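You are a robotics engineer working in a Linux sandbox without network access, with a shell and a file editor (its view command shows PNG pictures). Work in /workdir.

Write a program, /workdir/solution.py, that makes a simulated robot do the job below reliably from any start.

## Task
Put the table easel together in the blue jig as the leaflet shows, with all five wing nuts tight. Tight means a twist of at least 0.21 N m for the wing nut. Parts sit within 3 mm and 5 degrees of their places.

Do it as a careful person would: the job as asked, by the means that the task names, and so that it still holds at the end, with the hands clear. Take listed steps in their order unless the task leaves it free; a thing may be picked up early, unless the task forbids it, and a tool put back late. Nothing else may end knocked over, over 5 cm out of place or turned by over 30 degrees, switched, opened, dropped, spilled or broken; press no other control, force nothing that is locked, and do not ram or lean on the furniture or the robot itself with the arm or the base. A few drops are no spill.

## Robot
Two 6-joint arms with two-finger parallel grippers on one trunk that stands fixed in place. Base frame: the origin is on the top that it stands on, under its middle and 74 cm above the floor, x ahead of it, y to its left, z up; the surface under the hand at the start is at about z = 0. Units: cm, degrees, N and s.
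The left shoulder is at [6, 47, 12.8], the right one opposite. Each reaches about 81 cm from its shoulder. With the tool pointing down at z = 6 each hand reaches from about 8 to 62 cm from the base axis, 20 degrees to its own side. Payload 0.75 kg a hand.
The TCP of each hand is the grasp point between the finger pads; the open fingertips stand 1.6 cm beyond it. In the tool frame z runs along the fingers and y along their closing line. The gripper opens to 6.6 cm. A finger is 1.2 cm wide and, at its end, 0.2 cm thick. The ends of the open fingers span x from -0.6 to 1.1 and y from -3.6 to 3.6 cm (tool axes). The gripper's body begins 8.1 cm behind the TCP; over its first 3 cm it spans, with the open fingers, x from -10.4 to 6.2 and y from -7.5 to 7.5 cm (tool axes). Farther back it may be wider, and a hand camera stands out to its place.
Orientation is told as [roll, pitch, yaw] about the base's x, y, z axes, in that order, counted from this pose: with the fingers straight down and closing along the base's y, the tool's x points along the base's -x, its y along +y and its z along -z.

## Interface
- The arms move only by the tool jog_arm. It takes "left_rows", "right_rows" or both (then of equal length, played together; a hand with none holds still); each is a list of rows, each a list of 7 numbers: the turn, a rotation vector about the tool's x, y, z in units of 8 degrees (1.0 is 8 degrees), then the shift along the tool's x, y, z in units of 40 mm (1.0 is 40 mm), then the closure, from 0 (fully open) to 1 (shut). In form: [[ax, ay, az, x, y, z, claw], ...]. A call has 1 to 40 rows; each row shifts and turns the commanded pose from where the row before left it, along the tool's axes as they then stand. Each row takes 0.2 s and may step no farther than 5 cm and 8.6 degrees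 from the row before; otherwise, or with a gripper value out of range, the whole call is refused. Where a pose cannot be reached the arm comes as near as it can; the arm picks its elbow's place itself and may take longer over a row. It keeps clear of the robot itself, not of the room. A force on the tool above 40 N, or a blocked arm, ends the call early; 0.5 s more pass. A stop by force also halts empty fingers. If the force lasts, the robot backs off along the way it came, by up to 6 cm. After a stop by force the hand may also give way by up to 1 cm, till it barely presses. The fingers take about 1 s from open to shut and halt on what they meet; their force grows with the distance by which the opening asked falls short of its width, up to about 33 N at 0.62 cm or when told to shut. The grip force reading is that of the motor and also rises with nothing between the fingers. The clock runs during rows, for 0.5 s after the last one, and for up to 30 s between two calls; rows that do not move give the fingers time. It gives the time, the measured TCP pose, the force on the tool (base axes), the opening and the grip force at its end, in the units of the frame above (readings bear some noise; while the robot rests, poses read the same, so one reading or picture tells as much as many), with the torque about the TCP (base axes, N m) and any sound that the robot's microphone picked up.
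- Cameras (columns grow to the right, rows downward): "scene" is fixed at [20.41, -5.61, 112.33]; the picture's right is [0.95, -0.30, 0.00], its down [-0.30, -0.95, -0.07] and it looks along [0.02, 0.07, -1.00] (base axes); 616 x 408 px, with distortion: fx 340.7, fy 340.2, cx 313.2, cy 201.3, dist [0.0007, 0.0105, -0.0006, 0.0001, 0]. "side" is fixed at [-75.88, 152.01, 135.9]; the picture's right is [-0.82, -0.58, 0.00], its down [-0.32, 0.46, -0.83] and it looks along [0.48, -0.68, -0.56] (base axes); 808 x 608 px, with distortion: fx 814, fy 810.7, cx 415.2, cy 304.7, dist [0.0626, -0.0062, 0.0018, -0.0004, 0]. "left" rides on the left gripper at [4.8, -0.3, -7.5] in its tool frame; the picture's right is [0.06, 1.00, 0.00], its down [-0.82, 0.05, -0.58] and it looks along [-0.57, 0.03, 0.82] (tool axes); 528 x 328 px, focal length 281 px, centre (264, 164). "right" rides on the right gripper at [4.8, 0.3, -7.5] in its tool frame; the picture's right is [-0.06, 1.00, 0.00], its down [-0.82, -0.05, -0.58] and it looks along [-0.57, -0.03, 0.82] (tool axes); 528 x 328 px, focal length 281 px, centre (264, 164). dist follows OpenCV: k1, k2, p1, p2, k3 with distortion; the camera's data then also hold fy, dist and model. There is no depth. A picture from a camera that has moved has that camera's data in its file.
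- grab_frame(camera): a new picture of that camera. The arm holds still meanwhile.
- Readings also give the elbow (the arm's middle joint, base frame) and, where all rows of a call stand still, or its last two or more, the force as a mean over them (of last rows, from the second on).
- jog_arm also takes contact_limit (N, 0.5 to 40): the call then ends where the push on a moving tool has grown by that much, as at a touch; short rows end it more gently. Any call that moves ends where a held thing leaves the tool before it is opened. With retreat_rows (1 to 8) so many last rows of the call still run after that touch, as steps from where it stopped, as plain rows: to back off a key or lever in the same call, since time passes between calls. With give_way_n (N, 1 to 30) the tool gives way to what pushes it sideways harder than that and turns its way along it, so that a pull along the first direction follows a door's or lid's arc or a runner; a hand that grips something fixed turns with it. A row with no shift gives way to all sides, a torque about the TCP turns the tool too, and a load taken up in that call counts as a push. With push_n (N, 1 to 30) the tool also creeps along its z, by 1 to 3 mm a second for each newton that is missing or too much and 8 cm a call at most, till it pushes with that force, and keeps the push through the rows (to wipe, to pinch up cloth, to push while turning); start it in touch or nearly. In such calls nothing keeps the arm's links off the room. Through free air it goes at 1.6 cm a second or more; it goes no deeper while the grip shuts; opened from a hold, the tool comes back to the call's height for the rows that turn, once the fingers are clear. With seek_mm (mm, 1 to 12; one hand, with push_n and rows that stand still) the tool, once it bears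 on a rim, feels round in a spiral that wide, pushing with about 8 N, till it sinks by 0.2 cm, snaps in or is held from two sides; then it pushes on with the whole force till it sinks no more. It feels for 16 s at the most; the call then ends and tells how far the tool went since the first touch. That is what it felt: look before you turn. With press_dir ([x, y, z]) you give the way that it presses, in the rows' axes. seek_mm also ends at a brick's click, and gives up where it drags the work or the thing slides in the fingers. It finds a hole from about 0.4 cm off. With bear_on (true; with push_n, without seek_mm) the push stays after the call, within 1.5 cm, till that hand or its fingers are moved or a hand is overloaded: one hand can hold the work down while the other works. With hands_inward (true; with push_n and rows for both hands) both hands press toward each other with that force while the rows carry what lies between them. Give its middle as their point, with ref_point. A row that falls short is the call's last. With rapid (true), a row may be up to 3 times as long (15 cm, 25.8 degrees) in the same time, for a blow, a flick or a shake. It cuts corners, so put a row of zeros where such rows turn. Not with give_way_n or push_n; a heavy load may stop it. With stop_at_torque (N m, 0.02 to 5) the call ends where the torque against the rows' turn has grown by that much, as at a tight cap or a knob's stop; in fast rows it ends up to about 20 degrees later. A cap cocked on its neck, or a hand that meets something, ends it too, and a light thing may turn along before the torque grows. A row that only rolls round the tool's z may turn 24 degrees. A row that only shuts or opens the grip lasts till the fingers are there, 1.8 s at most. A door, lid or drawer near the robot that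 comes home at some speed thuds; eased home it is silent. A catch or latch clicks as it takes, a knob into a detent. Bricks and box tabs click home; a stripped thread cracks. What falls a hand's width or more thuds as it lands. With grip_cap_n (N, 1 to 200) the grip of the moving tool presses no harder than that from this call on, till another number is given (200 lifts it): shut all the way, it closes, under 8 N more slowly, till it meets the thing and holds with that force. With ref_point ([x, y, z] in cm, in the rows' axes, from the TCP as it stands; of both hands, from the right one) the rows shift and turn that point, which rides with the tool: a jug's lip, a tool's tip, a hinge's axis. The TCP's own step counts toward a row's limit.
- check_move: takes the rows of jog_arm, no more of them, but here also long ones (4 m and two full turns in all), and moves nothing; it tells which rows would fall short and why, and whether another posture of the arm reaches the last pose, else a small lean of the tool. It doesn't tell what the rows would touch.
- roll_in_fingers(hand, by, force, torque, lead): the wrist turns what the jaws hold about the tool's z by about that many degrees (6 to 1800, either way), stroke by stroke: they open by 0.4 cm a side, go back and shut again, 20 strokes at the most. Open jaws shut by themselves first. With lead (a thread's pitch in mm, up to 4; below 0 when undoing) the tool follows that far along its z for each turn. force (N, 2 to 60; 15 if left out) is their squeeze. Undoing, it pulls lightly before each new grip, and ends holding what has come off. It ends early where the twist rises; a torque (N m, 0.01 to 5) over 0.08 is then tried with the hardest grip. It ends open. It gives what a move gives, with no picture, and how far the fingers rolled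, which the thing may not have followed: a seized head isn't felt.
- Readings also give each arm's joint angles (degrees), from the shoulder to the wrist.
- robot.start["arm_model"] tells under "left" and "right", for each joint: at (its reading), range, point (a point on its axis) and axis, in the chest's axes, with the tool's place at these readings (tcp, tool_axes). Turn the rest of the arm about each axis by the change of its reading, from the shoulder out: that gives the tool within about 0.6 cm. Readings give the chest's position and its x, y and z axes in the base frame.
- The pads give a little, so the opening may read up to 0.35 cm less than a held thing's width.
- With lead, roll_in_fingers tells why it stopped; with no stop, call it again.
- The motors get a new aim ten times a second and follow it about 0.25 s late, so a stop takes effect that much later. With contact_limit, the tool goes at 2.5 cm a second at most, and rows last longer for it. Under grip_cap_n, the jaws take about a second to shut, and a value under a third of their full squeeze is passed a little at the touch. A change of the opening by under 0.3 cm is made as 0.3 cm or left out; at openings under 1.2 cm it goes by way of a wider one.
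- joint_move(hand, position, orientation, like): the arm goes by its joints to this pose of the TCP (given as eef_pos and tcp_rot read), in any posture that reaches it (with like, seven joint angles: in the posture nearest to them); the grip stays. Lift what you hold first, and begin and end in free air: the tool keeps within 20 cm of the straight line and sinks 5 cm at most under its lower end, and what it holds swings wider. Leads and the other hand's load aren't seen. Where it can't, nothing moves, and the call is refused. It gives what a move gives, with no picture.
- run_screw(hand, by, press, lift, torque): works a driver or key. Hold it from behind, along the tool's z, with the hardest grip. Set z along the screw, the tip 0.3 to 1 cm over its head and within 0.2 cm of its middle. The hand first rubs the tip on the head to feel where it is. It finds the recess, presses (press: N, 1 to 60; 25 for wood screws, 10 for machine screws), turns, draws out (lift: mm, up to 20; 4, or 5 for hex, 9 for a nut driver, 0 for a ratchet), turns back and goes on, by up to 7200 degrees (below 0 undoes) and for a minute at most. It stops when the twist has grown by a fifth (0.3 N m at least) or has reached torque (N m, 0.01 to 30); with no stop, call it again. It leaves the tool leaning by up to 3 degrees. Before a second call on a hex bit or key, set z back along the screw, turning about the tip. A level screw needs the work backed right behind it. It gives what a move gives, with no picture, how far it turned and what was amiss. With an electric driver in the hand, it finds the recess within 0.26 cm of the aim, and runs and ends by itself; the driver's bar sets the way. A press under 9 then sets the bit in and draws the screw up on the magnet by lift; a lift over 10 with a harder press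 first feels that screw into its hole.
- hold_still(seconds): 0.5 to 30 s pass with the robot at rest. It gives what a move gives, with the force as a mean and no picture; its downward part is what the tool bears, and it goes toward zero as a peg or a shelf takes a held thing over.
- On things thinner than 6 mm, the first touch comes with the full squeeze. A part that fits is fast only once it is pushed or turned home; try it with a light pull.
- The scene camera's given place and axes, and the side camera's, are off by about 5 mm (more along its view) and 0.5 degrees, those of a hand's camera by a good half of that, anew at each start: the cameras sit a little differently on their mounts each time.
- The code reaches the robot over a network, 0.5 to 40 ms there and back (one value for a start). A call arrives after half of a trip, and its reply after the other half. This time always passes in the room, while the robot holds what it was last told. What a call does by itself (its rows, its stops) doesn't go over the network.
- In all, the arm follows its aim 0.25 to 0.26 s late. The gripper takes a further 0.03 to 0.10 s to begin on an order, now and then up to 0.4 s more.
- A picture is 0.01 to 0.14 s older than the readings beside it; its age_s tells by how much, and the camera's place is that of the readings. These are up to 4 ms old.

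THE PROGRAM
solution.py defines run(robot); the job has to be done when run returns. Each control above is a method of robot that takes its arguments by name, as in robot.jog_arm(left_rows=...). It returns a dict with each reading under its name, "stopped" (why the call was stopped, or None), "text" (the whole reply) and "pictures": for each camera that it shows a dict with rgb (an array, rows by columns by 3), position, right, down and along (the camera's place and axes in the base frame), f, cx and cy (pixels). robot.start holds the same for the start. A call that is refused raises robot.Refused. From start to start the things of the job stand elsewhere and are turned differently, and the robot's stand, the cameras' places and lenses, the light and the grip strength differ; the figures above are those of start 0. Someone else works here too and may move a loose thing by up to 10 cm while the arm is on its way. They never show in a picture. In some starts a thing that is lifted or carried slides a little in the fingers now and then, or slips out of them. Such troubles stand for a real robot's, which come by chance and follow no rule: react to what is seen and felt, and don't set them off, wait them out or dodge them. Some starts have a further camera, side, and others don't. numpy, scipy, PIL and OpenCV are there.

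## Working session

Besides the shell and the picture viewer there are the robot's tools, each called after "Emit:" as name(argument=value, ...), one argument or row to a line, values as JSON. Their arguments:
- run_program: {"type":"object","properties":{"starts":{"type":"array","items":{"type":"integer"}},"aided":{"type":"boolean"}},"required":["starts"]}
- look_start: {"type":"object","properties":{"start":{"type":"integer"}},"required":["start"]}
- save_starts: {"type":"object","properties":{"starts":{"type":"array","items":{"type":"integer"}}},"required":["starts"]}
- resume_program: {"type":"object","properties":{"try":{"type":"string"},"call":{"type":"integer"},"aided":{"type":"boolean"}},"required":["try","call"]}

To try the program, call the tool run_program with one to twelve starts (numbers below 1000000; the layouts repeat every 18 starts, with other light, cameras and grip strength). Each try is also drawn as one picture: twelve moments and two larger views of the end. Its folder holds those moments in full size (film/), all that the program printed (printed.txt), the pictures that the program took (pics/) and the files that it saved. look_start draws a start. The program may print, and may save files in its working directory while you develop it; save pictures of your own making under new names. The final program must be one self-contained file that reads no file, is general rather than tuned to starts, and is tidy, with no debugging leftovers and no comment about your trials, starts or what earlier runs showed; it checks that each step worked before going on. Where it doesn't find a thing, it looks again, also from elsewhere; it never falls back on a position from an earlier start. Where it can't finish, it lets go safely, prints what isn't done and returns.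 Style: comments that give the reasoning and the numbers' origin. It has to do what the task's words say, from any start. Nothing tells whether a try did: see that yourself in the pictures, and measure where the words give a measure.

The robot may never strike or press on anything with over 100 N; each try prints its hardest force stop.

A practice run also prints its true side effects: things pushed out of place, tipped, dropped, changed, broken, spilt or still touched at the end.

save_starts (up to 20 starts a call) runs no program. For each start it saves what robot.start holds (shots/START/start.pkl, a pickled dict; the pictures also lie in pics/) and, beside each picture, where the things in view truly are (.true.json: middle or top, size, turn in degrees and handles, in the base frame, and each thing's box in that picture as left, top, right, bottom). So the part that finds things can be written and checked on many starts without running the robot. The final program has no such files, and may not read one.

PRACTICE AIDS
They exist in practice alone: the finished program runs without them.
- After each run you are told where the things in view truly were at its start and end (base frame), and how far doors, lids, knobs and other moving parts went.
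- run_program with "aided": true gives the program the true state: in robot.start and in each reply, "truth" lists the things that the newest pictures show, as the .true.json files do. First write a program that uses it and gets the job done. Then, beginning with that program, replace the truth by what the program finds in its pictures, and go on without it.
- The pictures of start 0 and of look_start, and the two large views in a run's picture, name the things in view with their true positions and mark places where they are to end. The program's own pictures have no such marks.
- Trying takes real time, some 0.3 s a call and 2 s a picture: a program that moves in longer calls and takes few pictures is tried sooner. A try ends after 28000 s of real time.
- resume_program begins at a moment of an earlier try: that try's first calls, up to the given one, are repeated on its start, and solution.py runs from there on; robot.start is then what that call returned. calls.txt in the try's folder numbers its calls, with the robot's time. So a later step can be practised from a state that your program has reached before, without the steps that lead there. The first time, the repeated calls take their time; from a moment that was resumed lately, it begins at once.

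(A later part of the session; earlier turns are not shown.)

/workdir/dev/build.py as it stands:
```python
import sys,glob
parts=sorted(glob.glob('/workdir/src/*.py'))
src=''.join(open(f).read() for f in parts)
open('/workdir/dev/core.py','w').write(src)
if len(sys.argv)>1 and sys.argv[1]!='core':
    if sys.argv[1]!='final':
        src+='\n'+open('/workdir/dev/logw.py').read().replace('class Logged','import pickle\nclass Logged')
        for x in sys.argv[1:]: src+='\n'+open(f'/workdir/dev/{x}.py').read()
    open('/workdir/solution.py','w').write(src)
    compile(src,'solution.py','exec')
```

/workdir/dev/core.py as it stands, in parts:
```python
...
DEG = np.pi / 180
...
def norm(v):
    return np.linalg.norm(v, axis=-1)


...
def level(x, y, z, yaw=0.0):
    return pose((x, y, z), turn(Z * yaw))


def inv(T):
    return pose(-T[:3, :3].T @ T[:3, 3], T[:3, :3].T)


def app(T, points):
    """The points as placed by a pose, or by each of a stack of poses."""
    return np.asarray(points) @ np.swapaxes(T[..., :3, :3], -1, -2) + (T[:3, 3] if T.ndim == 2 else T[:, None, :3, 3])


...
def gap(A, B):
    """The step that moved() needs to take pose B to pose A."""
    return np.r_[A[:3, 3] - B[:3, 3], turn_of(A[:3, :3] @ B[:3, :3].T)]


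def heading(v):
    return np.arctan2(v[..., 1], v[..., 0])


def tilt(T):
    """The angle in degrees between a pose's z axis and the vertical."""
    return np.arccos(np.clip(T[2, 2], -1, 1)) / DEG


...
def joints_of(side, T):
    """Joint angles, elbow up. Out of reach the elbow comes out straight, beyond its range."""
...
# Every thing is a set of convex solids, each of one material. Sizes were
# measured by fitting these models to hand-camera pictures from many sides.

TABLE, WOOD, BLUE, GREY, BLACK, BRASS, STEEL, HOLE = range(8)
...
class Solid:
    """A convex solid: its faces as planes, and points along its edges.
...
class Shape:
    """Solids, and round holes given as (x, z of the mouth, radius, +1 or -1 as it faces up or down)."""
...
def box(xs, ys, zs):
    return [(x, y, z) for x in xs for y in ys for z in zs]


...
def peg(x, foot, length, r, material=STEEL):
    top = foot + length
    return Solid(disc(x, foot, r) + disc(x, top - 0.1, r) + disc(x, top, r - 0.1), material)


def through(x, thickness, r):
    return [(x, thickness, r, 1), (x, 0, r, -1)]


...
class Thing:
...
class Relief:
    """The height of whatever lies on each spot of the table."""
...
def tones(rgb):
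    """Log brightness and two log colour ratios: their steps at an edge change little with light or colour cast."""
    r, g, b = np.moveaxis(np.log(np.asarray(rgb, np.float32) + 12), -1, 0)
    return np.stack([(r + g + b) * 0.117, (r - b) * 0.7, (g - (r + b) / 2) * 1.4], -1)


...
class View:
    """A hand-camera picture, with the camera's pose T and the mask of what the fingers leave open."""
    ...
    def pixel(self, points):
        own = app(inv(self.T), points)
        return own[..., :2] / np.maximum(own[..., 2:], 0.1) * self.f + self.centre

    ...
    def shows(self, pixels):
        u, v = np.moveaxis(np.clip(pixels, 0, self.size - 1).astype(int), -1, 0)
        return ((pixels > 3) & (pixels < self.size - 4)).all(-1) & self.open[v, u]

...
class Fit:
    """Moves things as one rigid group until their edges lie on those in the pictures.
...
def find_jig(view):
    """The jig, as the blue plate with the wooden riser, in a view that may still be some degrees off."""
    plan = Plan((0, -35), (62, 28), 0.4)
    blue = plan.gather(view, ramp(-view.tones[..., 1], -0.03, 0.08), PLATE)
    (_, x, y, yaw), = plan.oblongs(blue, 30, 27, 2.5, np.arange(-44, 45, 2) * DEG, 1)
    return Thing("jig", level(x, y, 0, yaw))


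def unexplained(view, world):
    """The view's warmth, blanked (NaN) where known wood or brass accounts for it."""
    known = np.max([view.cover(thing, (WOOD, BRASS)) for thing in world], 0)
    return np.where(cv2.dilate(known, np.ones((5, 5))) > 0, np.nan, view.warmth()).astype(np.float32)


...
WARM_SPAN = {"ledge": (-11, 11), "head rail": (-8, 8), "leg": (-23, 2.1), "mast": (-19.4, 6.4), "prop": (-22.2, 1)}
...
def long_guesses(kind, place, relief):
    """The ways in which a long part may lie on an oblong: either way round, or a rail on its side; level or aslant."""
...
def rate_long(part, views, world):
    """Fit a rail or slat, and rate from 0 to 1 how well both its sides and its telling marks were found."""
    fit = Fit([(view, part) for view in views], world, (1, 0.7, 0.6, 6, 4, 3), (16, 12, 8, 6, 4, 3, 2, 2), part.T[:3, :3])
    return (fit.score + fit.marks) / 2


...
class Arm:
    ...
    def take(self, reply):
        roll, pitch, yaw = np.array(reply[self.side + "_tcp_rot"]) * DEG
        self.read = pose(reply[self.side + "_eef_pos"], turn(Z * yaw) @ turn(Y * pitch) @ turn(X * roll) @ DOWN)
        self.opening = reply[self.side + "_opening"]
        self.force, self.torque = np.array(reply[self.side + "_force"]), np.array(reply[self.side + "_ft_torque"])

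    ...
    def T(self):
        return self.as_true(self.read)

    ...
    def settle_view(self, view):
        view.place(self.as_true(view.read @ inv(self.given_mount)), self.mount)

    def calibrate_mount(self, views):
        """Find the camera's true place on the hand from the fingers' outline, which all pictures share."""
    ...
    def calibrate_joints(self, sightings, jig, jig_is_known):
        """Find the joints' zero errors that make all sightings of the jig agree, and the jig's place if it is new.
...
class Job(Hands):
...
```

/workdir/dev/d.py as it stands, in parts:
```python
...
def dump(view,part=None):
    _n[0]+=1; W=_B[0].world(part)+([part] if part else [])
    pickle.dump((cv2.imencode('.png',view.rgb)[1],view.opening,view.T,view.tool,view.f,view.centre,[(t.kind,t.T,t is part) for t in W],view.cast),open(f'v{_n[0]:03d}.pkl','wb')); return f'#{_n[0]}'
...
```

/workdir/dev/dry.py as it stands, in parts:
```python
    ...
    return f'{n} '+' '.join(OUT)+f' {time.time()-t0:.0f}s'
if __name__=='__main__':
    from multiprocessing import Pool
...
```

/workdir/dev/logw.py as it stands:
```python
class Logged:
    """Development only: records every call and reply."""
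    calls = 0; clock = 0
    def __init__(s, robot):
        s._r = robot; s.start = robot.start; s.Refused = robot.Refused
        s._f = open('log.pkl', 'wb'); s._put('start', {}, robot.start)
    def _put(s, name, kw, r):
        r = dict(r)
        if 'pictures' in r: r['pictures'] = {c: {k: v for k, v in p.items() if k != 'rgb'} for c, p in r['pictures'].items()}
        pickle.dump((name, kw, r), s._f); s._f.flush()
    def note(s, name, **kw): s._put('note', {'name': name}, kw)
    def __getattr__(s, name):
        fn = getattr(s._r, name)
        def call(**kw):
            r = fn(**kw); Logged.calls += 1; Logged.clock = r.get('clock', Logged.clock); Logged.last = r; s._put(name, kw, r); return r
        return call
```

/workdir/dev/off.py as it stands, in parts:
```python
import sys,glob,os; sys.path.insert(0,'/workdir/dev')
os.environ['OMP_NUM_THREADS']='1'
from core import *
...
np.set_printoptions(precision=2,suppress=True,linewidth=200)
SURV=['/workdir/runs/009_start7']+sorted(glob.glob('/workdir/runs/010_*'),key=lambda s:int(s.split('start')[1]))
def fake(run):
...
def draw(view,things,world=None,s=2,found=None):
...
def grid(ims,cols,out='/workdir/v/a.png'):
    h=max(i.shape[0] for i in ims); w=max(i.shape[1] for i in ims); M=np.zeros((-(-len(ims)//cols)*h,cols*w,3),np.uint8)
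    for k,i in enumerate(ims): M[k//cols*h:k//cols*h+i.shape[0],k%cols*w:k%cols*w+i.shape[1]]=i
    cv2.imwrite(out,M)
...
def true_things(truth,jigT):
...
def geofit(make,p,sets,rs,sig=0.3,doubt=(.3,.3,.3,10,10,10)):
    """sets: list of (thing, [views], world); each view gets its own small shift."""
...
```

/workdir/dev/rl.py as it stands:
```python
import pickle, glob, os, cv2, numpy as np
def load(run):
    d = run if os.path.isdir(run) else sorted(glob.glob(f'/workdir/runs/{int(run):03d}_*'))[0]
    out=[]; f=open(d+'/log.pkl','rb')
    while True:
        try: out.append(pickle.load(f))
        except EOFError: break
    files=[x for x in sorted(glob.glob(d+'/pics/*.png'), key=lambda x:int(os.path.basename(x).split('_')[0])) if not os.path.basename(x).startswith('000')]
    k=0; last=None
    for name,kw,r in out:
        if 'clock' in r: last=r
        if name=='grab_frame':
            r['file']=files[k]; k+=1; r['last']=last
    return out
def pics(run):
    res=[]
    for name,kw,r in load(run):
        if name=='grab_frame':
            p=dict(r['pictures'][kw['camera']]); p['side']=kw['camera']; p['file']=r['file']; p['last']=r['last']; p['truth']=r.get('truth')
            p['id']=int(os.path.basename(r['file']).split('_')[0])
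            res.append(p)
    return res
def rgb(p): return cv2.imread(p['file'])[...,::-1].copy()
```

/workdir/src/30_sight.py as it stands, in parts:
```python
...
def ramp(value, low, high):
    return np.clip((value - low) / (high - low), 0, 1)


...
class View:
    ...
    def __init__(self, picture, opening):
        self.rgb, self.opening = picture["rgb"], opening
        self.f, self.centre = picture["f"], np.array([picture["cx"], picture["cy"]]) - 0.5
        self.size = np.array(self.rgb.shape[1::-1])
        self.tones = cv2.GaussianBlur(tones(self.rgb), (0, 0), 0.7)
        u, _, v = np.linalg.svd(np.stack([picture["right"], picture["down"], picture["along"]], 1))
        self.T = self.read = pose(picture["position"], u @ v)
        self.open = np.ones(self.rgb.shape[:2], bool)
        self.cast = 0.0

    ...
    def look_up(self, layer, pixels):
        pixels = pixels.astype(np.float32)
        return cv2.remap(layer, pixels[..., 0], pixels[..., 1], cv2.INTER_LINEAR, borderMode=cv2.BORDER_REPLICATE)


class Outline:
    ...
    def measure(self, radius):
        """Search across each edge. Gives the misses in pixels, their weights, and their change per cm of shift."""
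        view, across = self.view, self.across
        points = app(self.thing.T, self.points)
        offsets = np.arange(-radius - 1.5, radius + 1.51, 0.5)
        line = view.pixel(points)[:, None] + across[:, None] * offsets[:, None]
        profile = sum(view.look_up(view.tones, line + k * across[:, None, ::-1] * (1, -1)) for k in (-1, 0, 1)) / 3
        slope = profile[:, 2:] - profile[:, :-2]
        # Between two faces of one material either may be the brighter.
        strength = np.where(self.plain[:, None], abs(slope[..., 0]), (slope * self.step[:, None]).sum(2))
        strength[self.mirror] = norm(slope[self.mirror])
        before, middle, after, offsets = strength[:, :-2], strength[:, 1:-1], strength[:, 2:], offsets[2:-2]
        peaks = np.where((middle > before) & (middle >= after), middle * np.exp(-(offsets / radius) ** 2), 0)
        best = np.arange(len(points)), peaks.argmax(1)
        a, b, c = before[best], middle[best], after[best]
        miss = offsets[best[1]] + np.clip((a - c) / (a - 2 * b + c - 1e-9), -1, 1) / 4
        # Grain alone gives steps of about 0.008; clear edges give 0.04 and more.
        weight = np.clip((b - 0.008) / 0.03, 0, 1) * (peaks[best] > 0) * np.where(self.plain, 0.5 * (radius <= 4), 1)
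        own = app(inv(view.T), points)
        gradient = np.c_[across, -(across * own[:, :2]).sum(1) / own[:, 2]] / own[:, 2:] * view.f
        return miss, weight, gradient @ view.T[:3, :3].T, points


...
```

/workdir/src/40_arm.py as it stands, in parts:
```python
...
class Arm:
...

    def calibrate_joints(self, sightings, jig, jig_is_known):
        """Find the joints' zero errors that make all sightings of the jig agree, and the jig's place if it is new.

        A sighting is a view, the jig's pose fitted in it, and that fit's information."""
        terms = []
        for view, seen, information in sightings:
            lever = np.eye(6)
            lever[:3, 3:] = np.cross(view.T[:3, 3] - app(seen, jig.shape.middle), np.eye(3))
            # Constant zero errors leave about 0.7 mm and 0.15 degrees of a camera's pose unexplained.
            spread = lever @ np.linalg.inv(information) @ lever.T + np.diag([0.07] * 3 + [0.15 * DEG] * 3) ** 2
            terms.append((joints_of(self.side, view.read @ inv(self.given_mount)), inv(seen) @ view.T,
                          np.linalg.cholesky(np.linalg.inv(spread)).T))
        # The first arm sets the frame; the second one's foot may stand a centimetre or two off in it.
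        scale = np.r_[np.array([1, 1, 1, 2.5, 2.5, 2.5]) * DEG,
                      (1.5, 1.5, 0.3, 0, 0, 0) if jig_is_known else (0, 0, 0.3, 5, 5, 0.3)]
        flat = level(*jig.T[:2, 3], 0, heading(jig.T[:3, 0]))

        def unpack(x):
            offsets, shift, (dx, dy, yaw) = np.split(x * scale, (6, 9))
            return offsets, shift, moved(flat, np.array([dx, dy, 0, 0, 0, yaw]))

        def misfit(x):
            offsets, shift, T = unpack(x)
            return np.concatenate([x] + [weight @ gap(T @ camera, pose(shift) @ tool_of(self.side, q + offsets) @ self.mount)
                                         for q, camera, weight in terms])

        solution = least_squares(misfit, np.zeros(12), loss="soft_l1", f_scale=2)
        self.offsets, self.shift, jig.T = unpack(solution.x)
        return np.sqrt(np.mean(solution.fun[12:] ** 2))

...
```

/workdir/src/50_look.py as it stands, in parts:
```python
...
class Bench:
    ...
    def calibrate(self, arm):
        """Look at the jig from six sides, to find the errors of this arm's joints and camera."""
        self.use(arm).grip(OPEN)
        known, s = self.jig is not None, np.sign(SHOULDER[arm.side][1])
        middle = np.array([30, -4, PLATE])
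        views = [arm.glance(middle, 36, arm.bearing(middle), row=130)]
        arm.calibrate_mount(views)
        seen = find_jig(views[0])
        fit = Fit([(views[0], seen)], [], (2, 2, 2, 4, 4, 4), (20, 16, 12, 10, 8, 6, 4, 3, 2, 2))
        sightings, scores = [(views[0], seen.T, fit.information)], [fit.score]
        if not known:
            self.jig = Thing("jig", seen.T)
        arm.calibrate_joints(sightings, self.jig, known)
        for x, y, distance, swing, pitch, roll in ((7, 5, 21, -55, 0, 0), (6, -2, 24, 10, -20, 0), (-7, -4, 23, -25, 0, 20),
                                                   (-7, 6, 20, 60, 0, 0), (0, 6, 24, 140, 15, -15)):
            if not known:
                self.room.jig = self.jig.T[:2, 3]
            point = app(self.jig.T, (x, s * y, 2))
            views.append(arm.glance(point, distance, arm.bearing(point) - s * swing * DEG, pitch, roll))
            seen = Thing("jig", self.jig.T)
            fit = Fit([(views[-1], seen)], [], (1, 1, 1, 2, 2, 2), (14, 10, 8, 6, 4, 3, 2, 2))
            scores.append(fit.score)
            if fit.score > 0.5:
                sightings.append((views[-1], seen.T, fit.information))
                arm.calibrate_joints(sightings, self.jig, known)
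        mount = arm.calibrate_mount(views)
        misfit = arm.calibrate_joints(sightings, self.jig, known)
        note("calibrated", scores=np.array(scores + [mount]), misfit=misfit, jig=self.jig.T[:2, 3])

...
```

```bash
cd /workdir/dev && cat > cal.py <<'E'
import os,sys,glob,pickle
os.environ['OMP_NUM_THREADS']='1'
import core
core.note=lambda *a,**k:None; core.dump=lambda *a,**k:''; core.tr=lambda *a,**k:''
from core import *
import rl
from off import draw,grid
np.set_printoptions(precision=2,suppress=True,linewidth=200)
def views(run):
    d='/workdir/runs/'+run.replace('_','_start'); L=rl.load(d); st=L[0][2]
    for p in st['pictures'].values(): p['rgb']=np.zeros((328,528,3),np.uint8)
    class Rb: start=st
    b=Job(Rb); V=[]
    for p in rl.pics(d):
        p['rgb']=rl.rgb(p); v=View(p,p['last'][p['side']+'_opening']); v.side=p['side']; v.id=p['id']; v.truth=p['truth']; v.last=p['last']; V.append(v)
    return b,V
def calibrate(b,arm,V):
    known=b.jig is not None
    for v in V: arm.settle_view(v)
    arm.calibrate_mount(V[:1]); seen=find_jig(V[0])
    fit=Fit([(V[0],seen)],[],(2,2,2,4,4,4),(20,16,12,10,8,6,4,3,2,2)); S=[(V[0],seen.T,fit.information)]
    if not known: b.jig=Thing('jig',seen.T)
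    arm.calibrate_joints(S,b.jig,known)
    S[0]=(V[0],seen.T,fit.information)
    for v in V[1:]:
        arm.settle_view(v); seen=Thing('jig',b.jig.T); fit=Fit([(v,seen)],[],(1,1,1,2,2,2),(14,10,8,6,4,3,2,2))
        S.append((v,seen.T,fit.information)); arm.calibrate_joints(S,b.jig,known)
    rel=[inv(s)@v.T for v,s,_ in S]
    return S,rel
if __name__=='__main__':
  for run in sys.argv[1:]:
    b,V=views(run)
    for arm,k in ((b.right,0),(b.left,None)):
        own=[v for v in V if v.side==arm.side][:6]
        S,rel=calibrate(b,arm,own)
        m1=arm.calibrate_joints(S,b.jig,arm is b.left); mo=arm.mount
        arm.calibrate_mount(own); m2=arm.calibrate_joints(S,b.jig,arm is b.left)
        print(run,arm.side,m1,m2,arm.offsets/DEG,arm.shift,gap(arm.mount,arm.given_mount)*[1,1,1,57,57,57])
        for v,r in zip(own,rel):
            arm.settle_view(v); print('  ',gap(b.jig.T@r,v.T)*[1,1,1,57,57,57],joints_of(arm.side,v.read@inv(arm.given_mount))/DEG)
E
python build.py core && python cal.py 026_14 026_0
```

```text
026_14 right 0.7230972087580712 5.205719118336785 [-0.66 -1.11 -0.25  3.65 -1.61 -2.84] [-0.    0.   -0.57] [-0.05  0.12 -0.15  0.05 -0.05 -0.07]
   [ 0.14  0.16 -0.12 -0.04 -0.4  -1.01] [62.07  1.93 -7.63 -0.64 96.33  1.61]
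   [ 0.16  0.08 -0.2  -0.17 -0.55 -0.7 ] [56.89 15.92 -3.89 -3.64 81.16 58.71]
   [-0.02  0.06  0.01 -0.22 -0.17 -0.68] [ 54.89   1.81  18.4    2.2   54.62 -15.38]
   [ 0.06  0.04 -0.06  0.41 -0.37 -0.51] [ 87.12  40.39 -41.06 -18.54 114.23  35.18]
   [ 0.36  0.1  -0.04 -0.38  0.45 -0.59] [ 65.54   3.12  15.74  -4.01  74.45 -61.74]
   [ 0.37  0.02 -0.19  0.05  0.04 -0.61] [  73.16   16.39   -6.58  -24.79   87.41 -122.38]
026_14 left 0.6957513604499945 5.034656049241073 [ 1.66 -0.67 -0.4  -2.78  2.84 -2.83] [ 0.56  0.11 -0.33] [ 0.17 -0.01 -0.16  0.02  0.08 -0.1 ]
   [ 0.34 -0.   -0.1  -0.09  0.16  0.02] [-66.13  17.67 -29.12   0.78 102.1   -1.19]
   [-0.16 -0.1  -0.05 -0.01 -0.38 -0.02] [-65.97  40.12 -42.51   3.6   91.16 -55.44]
   [-0.09 -0.05  0.03  0.15 -0.21 -0.11] [-64.16  22.78 -10.05  -0.65  57.99  16.38]
   [-0.02  0.21 -0.22 -0.53  0.05 -0.05] [-69.49  33.67 -30.42 -15.65  80.07 -11.32]
   [ 0.17 -0.06 -0.04  0.15  0.35 -0.23] [-74.16  27.36 -16.92   3.5   79.72  64.51]
   [ 0.15  0.09 -0.19 -0.3   0.18 -0.06] [-64.41  14.58  -2.37  -0.24  56.75 148.32]
026_0 right 0.8381642055243516 3.1467357230762634 [ 0.09  0.63 -0.73 -0.46 -2.32  1.22] [-0.   -0.    0.25] [ 0.12 -0.05 -0.06  0.09 -0.02 -0.13]
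   [ 0.26 -0.43 -0.25  0.42  0.59  0.05] [62.34  2.11 -8.08 -0.69 96.01  1.53]
   [0.02 0.15 0.08 0.   0.26 0.05] [ 55.66  31.59 -28.83  -0.86  90.18  58.12]
   [-0.08  0.15 -0.01 -0.14  0.32  0.  ] [ 53.32  13.78   1.97   4.71  58.18 -17.16]
   [ 0.19 -0.16  0.41  0.16  0.68  0.12] [ 82.67  47.34 -55.62 -17.28 112.78  31.48]
   [ 0.37  0.05 -0.08 -0.39  1.18  0.  ] [ 62.18  15.17  -0.15  -0.56  77.9  -64.4 ]
   [ 0.5   0.06 -0.25 -0.41  0.97 -0.46] [  68.72   29.16  -27.1   -21.61   92.81 -130.07]
026_0 left 0.8083188370291697 2.096606200895976 [ 1.18 -0.27  0.37 -1.09 -0.88  3.19] [ 0.08 -0.15  0.09] [-0.06 -0.06 -0.22 -0.07 -0.02  0.11]
   [-0.19  0.15 -0.08 -0.05 -0.21  0.3 ] [-65.91  16.46 -27.96   0.38 101.18  -1.26]
   [-0.19  0.15 -0.    0.04 -0.38  0.24] [-57.1   34.72 -34.61   0.78  90.89 -60.46]
   [-0.15 -0.06  0.07  0.13 -0.14  0.16] [-55.55  17.88  -4.07  -4.38  58.71  12.58]
   [-0.04  0.35 -0.21 -0.59  0.02 -0.16] [-60.91  23.98 -16.28 -18.76  78.27 -13.77]
   [ 0.22 -0.07 -0.04  0.33  0.81  0.17] [-63.99  19.22  -6.68   0.96  78.59  60.3 ]
   [ 0.16  0.12 -0.21 -0.09  0.67  0.24] [-54.24  10.11   2.16  -3.52  58.42 144.62]
```

```bash
cd /workdir && python - <<'E'
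import re
p='src/40_arm.py'; s=open(p).read()
old=s[s.index("    def calibrate_joints("):s.index("        # The first arm sets the frame")]
new='''    def sighting(self, view, jig, fit):
        """What a view with the jig fitted in it says: the joints' angles, the camera's pose in the jig's frame, its weight."""
        lever = np.eye(6)
        lever[:3, 3:] = np.cross(view.T[:3, 3] - jig.middle, np.eye(3))
        # Constant zero errors leave about 0.7 mm and 0.15 degrees of a camera's pose unexplained.
        spread = lever @ np.linalg.inv(fit.information) @ lever.T + np.diag([0.07] * 3 + [0.15 * DEG] * 3) ** 2
        return joints_of(self.side, view.read @ inv(self.given_mount)), inv(jig.T) @ view.T, np.linalg.cholesky(np.linalg.inv(spread)).T

    def calibrate_joints(self, sightings, jig, jig_is_known):
        """Find the joints' zero errors that make all sightings agree, and the jig's place if it is new. Gives their misfit."""
'''
s=s.replace(old,new).replace("for q, camera, weight in terms])","for q, camera, weight in sightings])")
open(p,'w').write(s)
p='src/50_look.py'; s=open(p).read()
s=s.replace("sightings, scores = [(views[0], seen.T, fit.information)], [fit.score]","sightings, scores = [arm.sighting(views[0], seen, fit)], [fit.score]")
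s=s.replace("sightings.append((views[-1], seen.T, fit.information))","sightings.append(arm.sighting(views[-1], seen, fit))")
open(p,'w').write(s)
p='dev/cal.py'; s=open(p).read()
s=s[:s.index("def calibrate(")]+'''def calibrate(b,arm,V):
    known=b.jig is not None
    for v in V: arm.settle_view(v)
    arm.calibrate_mount(V[:1]); seen=find_jig(V[0])
    fit=Fit([(V[0],seen)],[],(2,2,2,4,4,4),(20,16,12,10,8,6,4,3,2,2)); S=[arm.sighting(V[0],seen,fit)]
    if not known: b.jig=Thing('jig',seen.T)
    arm.calibrate_joints(S,b.jig,known)
    for v in V[1:]:
        arm.settle_view(v); seen=Thing('jig',b.jig.T); fit=Fit([(v,seen)],[],(1,1,1,2,2,2),(14,10,8,6,4,3,2,2))
        S.append(arm.sighting(v,seen,fit)); arm.calibrate_joints(S,b.jig,known)
    arm.calibrate_mount(V); return arm.calibrate_joints(S,b.jig,known)
def ready(run):
    b,V=views(run); f=f'/tmp/cal_{run}.pkl'
    if os.path.exists(f):
        c,J=pickle.load(open(f,'rb')); b.jig=Thing('jig',J)
        for a in b.arms: a.offsets,a.shift,a.mount=c[a.side]
    else:
        for a in b.arms: calibrate(b,a,[v for v in V if v.side==a.side][:6])
        pickle.dump(({a.side:(a.offsets,a.shift,a.mount) for a in b.arms},b.jig.T),open(f,'wb'))
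    b.room.jig=b.jig.T[:2,3]
    for a in b.arms:
        own=[v for v in V if v.side==a.side]
        for v in own: a.settle_view(v)
        a.cast=np.median([np.median(v.tones[v.open,1]) for v in own[6:10]])
        for v in own: v.cast=a.cast
    return b,V
'''
open(p,'w').write(s)
E
cd dev && python build.py core && cat > t20.py <<'E'
from cal import *
from off import true_things
for run in sys.argv[1:]:
    b,V=ready(run)
    truth={}
    for v in V[:34]:
        for t in v.truth or []: truth.setdefault((t['name'],tuple(np.round(t['centre']))),t)
    T=true_things(list(truth.values()),b.jig.T)
    L=[v for v in V if v.side=='left'][10:18]
    W=[b.jig]+[t for t in T if 'board' in t.kind]
    print(run,b.jig.T[:2,3],b.left.shift)
    for k in range(0,8,2):
        vs=L[k:k+2]; P=[t for t in T if t.kind in('leg','mast','prop')]
        t=min(P,key=lambda t:sum(norm(v.pixel(t.middle)-(264,90)) for v in vs))
        place=level(*app(t.T,(np.mean(WARM_SPAN[t.kind]),0,0))[:2],2,heading(t.T[:3,0]))
        R=[(rate_long(p,vs,W),p) for kind in('leg','mast','prop') for p in long_guesses(kind,place,Relief(W))]
        R.sort(key=lambda e:-e[0]); print('  ',t.kind,' '.join(f'{p.kind}{r:.2f}' for r,p in R[:4]),gap(R[0][1].T,t.T)*[1,1,1,57,57,57],R[0][1].middle-t.middle)
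E
python t20.py 026_14 026_11 026_0 026_13 026_6
```

```text
026_14 [25.7  -6.07] [-0.02  0.46 -0.1 ]
   leg mast0.82 prop0.62 leg0.59 leg0.50 [ -18.07   -1.18    0.6     0.37  -12.85 -178.28] [-0.97 -0.1   0.56]
   prop prop0.58 prop0.46 leg0.39 mast0.35 [ 0.39  0.08  0.69 -1.41  0.14  0.34] [0.4  0.02 0.73]
   leg prop0.60 leg0.60 mast0.51 leg0.50 [ -21.33   -0.81    2.57    0.51   10.38 -177.91] [0.58 0.53 2.66]
   mast mast0.56 leg0.45 leg0.43 mast0.42 [-0.32  0.12  1.1   0.28  0.68  0.26] [-0.31  0.09  1.17]
026_11 [30.99 -1.77] [-0.28 -0.04 -0.17]
   leg leg0.68 prop0.62 mast0.57 leg0.51 [-0.35  0.15  0.87  4.32  0.34  0.12] [-0.35  0.08  0.93]
   prop prop0.73 prop0.52 leg0.45 mast0.41 [ 0.26 -0.05 -0.15  4.68  2.17 -0.48] [ 0.28 -0.02  0.27]
   leg leg0.74 prop0.58 mast0.58 leg0.50 [-0.42  0.16  0.96  2.02  0.16  0.16] [-0.41  0.11  0.99]
   mast mast0.60 leg0.44 leg0.43 mast0.40 [-0.45  0.21  1.08  1.04  0.79  0.07] [-0.44  0.19  1.17]
026_0 [31.22 -1.65] [ 0.27 -0.24 -0.21]
   leg leg0.72 prop0.60 prop0.58 mast0.55 [-0.56  0.11  0.71  2.65  0.73  0.23] [-0.55  0.04  0.83]
   leg leg0.84 mast0.50 leg0.49 prop0.44 [-0.41  0.1   0.31  1.1  -1.75  0.85] [-0.41 -0.07 -0.04]
   prop prop0.83 prop0.81 leg0.44 prop0.43 [ 0.01  0.11  0.1  -0.4   1.84 -0.53] [-0.01  0.21  0.46]
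   mast mast0.61 leg0.46 mast0.46 leg0.36 [-0.46  0.17  0.77  0.65  0.87  0.13] [-0.45  0.15  0.86]
026_13 [34.35 -0.81] [-1.33  0.37 -0.23]
   prop prop0.87 mast0.47 leg0.41 prop0.39 [ 0.32  0.06  0.35  3.81  1.16 -0.06] [0.33 0.03 0.58]
   leg leg0.56 mast0.51 leg0.42 mast0.34 [ 0.08  0.1   0.19  7.16 -0.59  0.46] [ 0.07 -0.05  0.06]
   leg mast0.84 leg0.58 leg0.41 mast0.41 [ -18.13   -0.09    0.26   -0.09   -8.39 -178.58] [-1.    0.    0.25]
   mast mast0.63 mast0.43 leg0.30 leg0.30 [-0.16  0.05  0.39  0.81  2.92 -0.68] [-0.13  0.11  0.71]
026_6 [30.5  -1.15] [-0.13 -0.02 -0.11]
   leg mast0.77 leg0.61 leg0.51 prop0.48 [-18.25   0.38   0.56   1.04  10.52 178.54] [-1.12  0.01  0.5 ]
   prop prop0.86 prop0.85 mast0.44 mast0.43 [ 0.03  0.04 -0.03 16.92 -0.44 -0.36] [ 0.02  0.03 -0.49]
   leg leg0.76 mast0.71 leg0.40 prop0.38 [-0.07 -0.02  0.33  1.86 -1.51  0.31] [-0.08 -0.09  0.05]
   mast mast0.61 mast0.42 leg0.29 prop0.29 [-0.37  0.16  0.79  1.41  1.6  -0.49] [-0.35  0.19  0.97]
```

```bash
cd /workdir/dev && cat > t21.py <<'E'
from cal import *
from off import true_things
run=sys.argv[1]
b,V=ready(run)
truth={}
for v in V[:34]:
    for t in v.truth or []: truth.setdefault((t['name'],tuple(np.round(t['centre']))),t)
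T=true_things(list(truth.values()),b.jig.T)
L=[v for v in V if v.side=='left']
grid([draw(L[int(k)],T,T,1.6) for k in sys.argv[2].split(',')],2)
E
python t21.py 026_0 6,7,10,11,16,17
```

```text
(no output)
```

View /workdir/v/a.png

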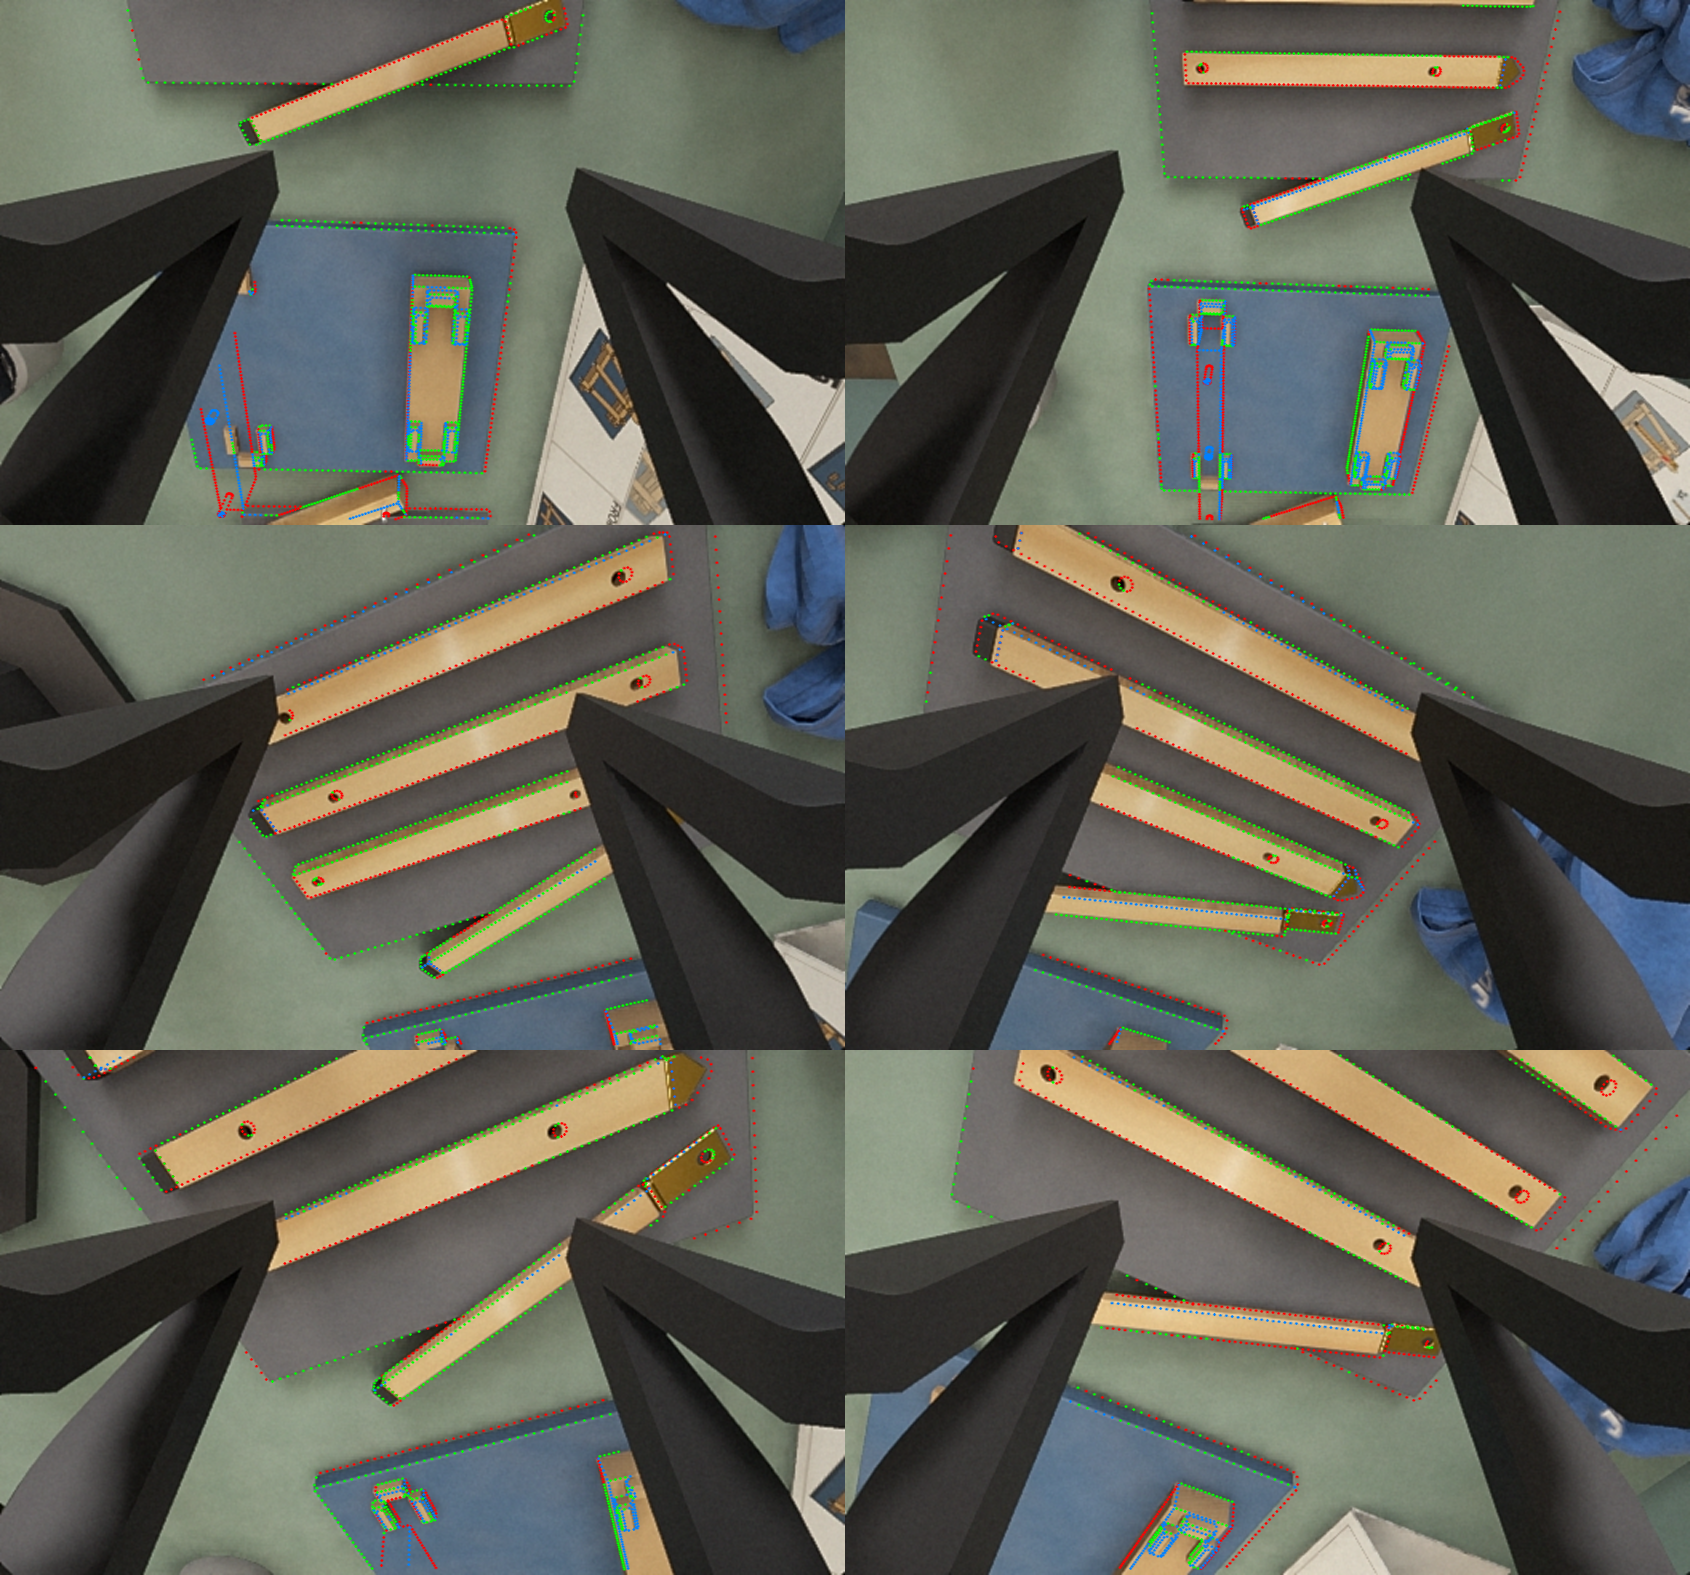

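```bash
cd /workdir && python - <<'E'
p='src/30_sight.py'; s=open(p).read()
s=s.replace("""        self.tones = cv2.GaussianBlur(tones(self.rgb), (0, 0), 0.7)
""","""        self.smooth = cv2.GaussianBlur(self.rgb.astype(np.float32), (0, 0), 0.7)
        self.tones = tones(self.smooth)
""")
old=s[s.index("        profile = sum(view.look_up(view.tones"):s.index("        own = app(inv(view.T), points)")]
new='''        profile = sum(view.look_up(view.smooth, line + k * across[:, None, ::-1] * (1, -1)) for k in (-1, 0, 1)) / 3
        rise, slope = (values[:, 2:] - values[:, :-2] for values in (profile, tones(profile)))
        # Between two faces of one material either may be the brighter.
        strength = np.where(self.plain[:, None], abs(slope[..., 0]), (slope * self.step[:, None]).sum(2))
        strength[self.mirror] = norm(slope[self.mirror])
        before, middle, after, offsets = strength[:, :-2], strength[:, 1:-1], strength[:, 2:], offsets[2:-2]
        peaks = np.where((middle > before) & (middle >= after), middle * np.exp(-(offsets / radius) ** 2), 0)
        each, best = np.arange(len(points)), peaks.argmax(1)
        # Grain alone gives steps of about 0.008; clear edges give 0.04 and more.
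        weight = ramp(middle[each, best], 0.008, 0.038) * (peaks[each, best] > 0) * np.where(self.plain, 0.5 * (radius <= 4), 1)
        # Logarithms draw a blurred edge toward its dark side, so its place is taken from the plain values.
        steep = (rise * rise[each, best + 1][:, None]).sum(2)
        best = np.where(abs(offsets - offsets[best, None]) < 1.1, steep[:, 1:-1], -np.inf).argmax(1)
        a, b, c = (steep[each, best + k] for k in range(3))
        miss = offsets[best] + np.clip((c - a) / np.maximum(2 * b - a - c, 1e-9), -1, 1) / 4
'''
s=s.replace(old,new)
open(p,'w').write(s)
E
cd dev && python build.py core && rm /tmp/cal_*.pkl; python t20.py 026_14 026_11 026_0
```

```text
026_14 [25.71 -6.07] [-0.09  0.41 -0.09]
   leg leg1.00 mast0.68 prop0.62 prop0.51 [-0.08  0.01  0.23  0.94 -1.77  0.9 ] [-0.08 -0.17 -0.12]
   prop leg1.00 prop0.85 prop0.48 mast0.16 [ 0.86  0.11  0.16  0.18 -0.87  0.43] [0.97 0.03 0.04]
   leg leg0.97 mast0.63 prop0.59 prop0.51 [-0.17  0.04  0.21  0.32 -1.72  0.92] [-0.17 -0.14 -0.12]
   mast mast0.88 prop0.47 leg0.46 leg0.45 [-0.05 -0.07  0.19 -1.04 -0.94  0.6 ] [-0.05 -0.13  0.09]
026_11 [30.98 -1.81] [-0.44 -0.13 -0.12]
   leg leg1.00 mast0.57 prop0.53 prop0.53 [-0.13  0.03  0.18  0.9  -1.71  0.68] [-0.14 -0.1  -0.15]
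   prop mast1.00 prop0.91 prop0.55 leg0.00 [ -16.91   -0.1     0.01    0.32   -0.15 -178.79] [ 0.34 -0.05  0.08]
   leg leg1.00 prop0.57 prop0.52 mast0.49 [-0.12  0.01  0.19 -0.68 -1.83  0.58] [-0.13 -0.1  -0.16]
   mast mast0.84 leg0.48 leg0.46 mast0.40 [-0.11 -0.03  0.   -0.51 -0.09  0.24] [-0.11 -0.05 -0.01]
026_0 [31.2  -1.69] [ 0.12 -0.29 -0.17]
   leg leg1.00 prop0.53 prop0.52 leg0.50 [-0.35  0.06  0.23  0.42 -1.61  0.84] [-0.36 -0.1  -0.08]
   leg leg1.00 leg0.54 prop0.46 mast0.45 [-0.39  0.1   0.25 -1.23 -1.8   0.85] [-0.39 -0.06 -0.09]
   prop prop0.82 prop0.80 prop0.58 prop0.57 [ 0.03  0.15  0.2  -9.16 -2.08 -0.13] [-0.    0.27  0.49]
   mast mast0.89 prop0.55 prop0.50 leg0.49 [-0.26  0.01 -0.02 -0.99  0.32  0.21] [-0.25  0.    0.02]
```

```bash
cd /workdir/dev && cat > t21.py <<'E'
from cal import *
from off import true_things
ims=[]
for run in sys.argv[1:]:
    b,V=ready(run)
    truth={}
    for v in V[:34]:
        for t in v.truth or []: truth.setdefault((t['name'],tuple(np.round(t['centre']))),t)
    T=true_things(list(truth.values()),b.jig.T)
    L=[v for v in V if v.side=='left'][10:18]
    W=[b.jig]+[t for t in T if 'board' in t.kind]
    vs=L[2:4]; t=[t for t in T if t.kind=='prop'][0]
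    place=level(*app(t.T,(np.mean(WARM_SPAN[t.kind]),0,0))[:2],2,heading(t.T[:3,0]))
    R=[(rate_long(p,vs,W),p) for kind in('leg','mast','prop') for p in long_guesses(kind,place,Relief(W))]
    R.sort(key=lambda e:-e[0]); print([(r,p.kind,p.middle) for r,p in R],[(t.kind,t.middle) for t in T])
    ims+=[draw(v,[R[0][1]],W+[R[0][1]],1.4) for v in vs]
grid(ims,2)
E
python t21.py 026_14 026_11
```

```text
[(np.float64(1.0), 'leg', array([26.41, 21.31,  1.64])), (np.float64(0.8466052726616107), 'prop', array([25.78, 21.31,  2.17])), (np.float64(0.47837178349600706), 'prop', array([25.96, 21.29,  2.08])), (np.float64(0.16203404438698557), 'mast', array([25.67, 21.63,  1.55])), (0.0, 'leg', array([26.77, 20.65, -0.64])), (0.0, 'mast', array([25.09, 20.42, -1.06]))] [('ledge', array([ 28.72, -30.51,   3.8 ])), ('head rail', array([ 28.83, -35.71,   3.  ])), ('leg', array([24.4 , 37.91,  1.7 ])), ('leg', array([24.82, 32.32,  1.7 ])), ('mast', array([25.23, 26.83,  1.7 ])), ('prop', array([25.44, 21.28,  1.6 ])), ('washer', array([ 38.01, -44.32,   2.1 ])), ('nut', array([ 10.84, -31.69,   0.5 ])), ('nut', array([ 19.55, -46.51,   1.6 ])), ('nut', array([ 40.41, -48.87,   1.6 ])), ('nut', array([ 25.18, -47.79,   1.6 ])), ('nut', array([ 18.02, -25.43,   0.9 ])), ('leg board', array([24.97, 29.52,  0.6 ])), ('jig', array([25.71, -6.07,  2.4 ])), ('rail board', array([ 28.89, -38.51,   1.  ])), ('ledge', array([17.01, -6.15,  7.3 ]))]
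[(np.float64(1.0), 'mast', array([32.79, 19.94,  1.68])), (np.float64(0.9071134020618556), 'prop', array([32.76, 20.1 ,  2.16])), (np.float64(0.5493542435424354), 'prop', array([32.82, 20.09,  2.12])), (0.0, 'leg', array([32.91, 19.59,  0.03])), (0.0, 'leg', array([33.54, 19.53, -0.25])), (0.0, 'mast', array([31.99, 19.31, -1.09]))] [('ledge', array([ 33.59, -23.61,   3.8 ])), ('head rail', array([ 36.79, -27.2 ,   3.  ])), ('leg', array([32.36, 36.79,  1.7 ])), ('leg', array([32.36, 31.19,  1.7 ])), ('mast', array([32.57, 25.59,  1.7 ])), ('prop', array([32.45, 19.99,  1.6 ])), ('washer', array([ 42.8, -37.4,   2.1])), ('nut', array([ 18.  , -35.91,   0.9 ])), ('nut', array([ 27.  , -37.81,   1.6 ])), ('nut', array([ 33.7 , -37.31,   1.6 ])), ('nut', array([ 36.8, -42.1,   1.6])), ('nut', array([ 40.7, -31.7,   1.6])), ('leg board', array([32.47, 28.39,  0.6 ])), ('jig', array([30.98, -1.81,  2.4 ])), ('rail board', array([ 33.7 , -31.61,   1.  ])), ('ledge', array([22.28, -1.61,  7.9 ]))]
```

View /workdir/v/a.png

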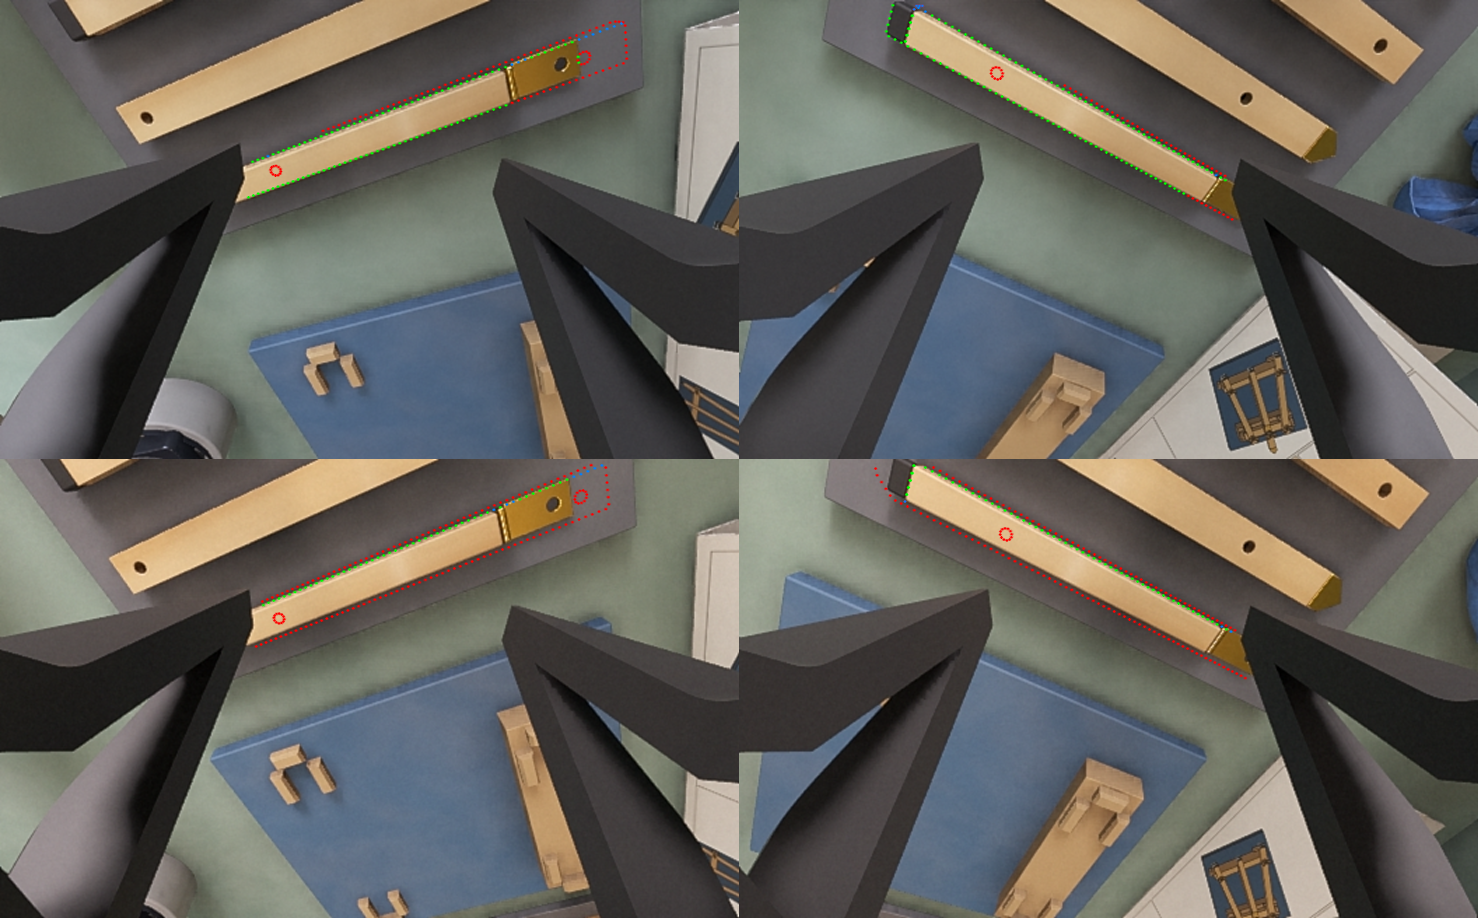

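```bash
cd /workdir/dev && cat > t22.py <<'E'
from cal import *
from off import true_things,geofit
runs=['026_14','026_11','026_0','026_13','026_6','026_7']
D=[]
for run in runs:
    b,V=ready(run); truth={}
    for v in V[:34]:
        for t in v.truth or []: truth.setdefault((t['name'],tuple(np.round(t['centre']))),t)
    T=true_things(list(truth.values()),b.jig.T)
    D.append((b,V,T))
def sets(kind):
    out=[]
    for b,V,T in D:
        L=[v for v in V if v.side=='left'][6:18] if kind in('leg','mast','prop','leg board') else [v for v in V if v.side=='right'][6:14]
        for t in [t for t in T if t.kind==kind][:2 if kind=='leg' else 1]:
            if t.tilt>3 and kind!='ledge': continue
            vs=[copy(v) for v in L if v.shows(v.pixel(t.middle[None])).all()]
            W=[x for x in T if x.middle[2]<4.5]
            Fit([(v,t) for v in vs],W,(.5,.5,.05,.2,.2,1),(8,6,4,3))
            out.append((t,vs,W))
    return out
k=sys.argv[1]
if k=='leg':
    mk=lambda p:Shape([Solid(box((p[0],p[1]),(-p[2],p[2]),(0,p[3])),WOOD),Solid(box((p[4],p[0]),(-p[5],p[5]),(0,p[6])),BLACK)],through(0,p[3],p[7])+through(p[8],p[3],p[7])); p=[-23,2.13,1,1.1,-23.97,1,1.1,.31,-18.28]
if k=='mast':
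    mk=lambda p:Shape([Solid(box((p[0],p[1]),(-p[2],p[2]),(0,p[3])),WOOD),Solid(box((p[1],p[4]),(-p[2],p[2]),(0,p[3]))+box((p[5],),(-p[6],p[6]),(p[9],p[10])),BRASS)],through(0,p[3],p[7])+through(p[8],p[3],p[7])); p=[-19.36,5.2,1.1,1.1,5.8,6.94,.3,.31,-18,.2,.9]
if k=='prop':
    mk=lambda p:Shape([Solid(box((p[0],p[1]),(-p[2],p[2]),(0,p[3])),WOOD),Solid(box((p[4],p[0]),(-p[2],p[2]),(0,p[3])),BLACK),Solid(box((p[5],p[6]),(-p[7],p[7]),(0,p[8])),BRASS)],through(0,p[8],p[9])); p=[-22.2,-3.15,.9,1,-23.1,-3,1.03,1,.15,.31]
if k=='ledge':
    mk=lambda p:Shape([Solid(box((-p[0],p[0]),(-p[1],p[1]),(0,p[2])),WOOD),peg(0,p[2],p[3],p[4],WOOD)]+[peg(x,p[2],p[6],p[7]) for x in(-p[5],p[5])]); p=[11,1,3.4,1,.28,9.2,1.9,.25]
if k=='head rail':
    mk=lambda p:Shape([Solid(box((-p[0],p[0]),(-p[1],p[1]),(0,p[2])),WOOD),peg(0,p[2],p[3],p[4])]+[peg(x,p[2],p[6],p[4]) for x in(-p[5],p[5])]); p=[8,1.1,1.2,2.5,.25,6,1.9]
S=sets(k); print(k,len(S),p)
geofit(mk,p,S,(3,3,2,2),doubt=(.3,.3,.03,.2,.2,1))
print([ (t.T[2,3].round(2),tilt(t.T).round(1)) for t,_,_ in S])
E
rm -f /tmp/cal_026_7.pkl; for k in leg prop; do python t22.py $k; done > /tmp/a.txt 2>&1 & sleep 45; for k in mast ledge "head rail"; do python t22.py "$k"; done; wait; cat /tmp/a.txt
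```

```text
bash: line 197:  5287 Killed                     python t22.py $k
bash: line 197:  5291 Killed                     python t22.py $kbash:  5290 Killed                     python t22.py "$k"
bash:  5293 Killed                     python t22.py "$k"
bash:  5295 Killed                     python t22.py "$k"
```

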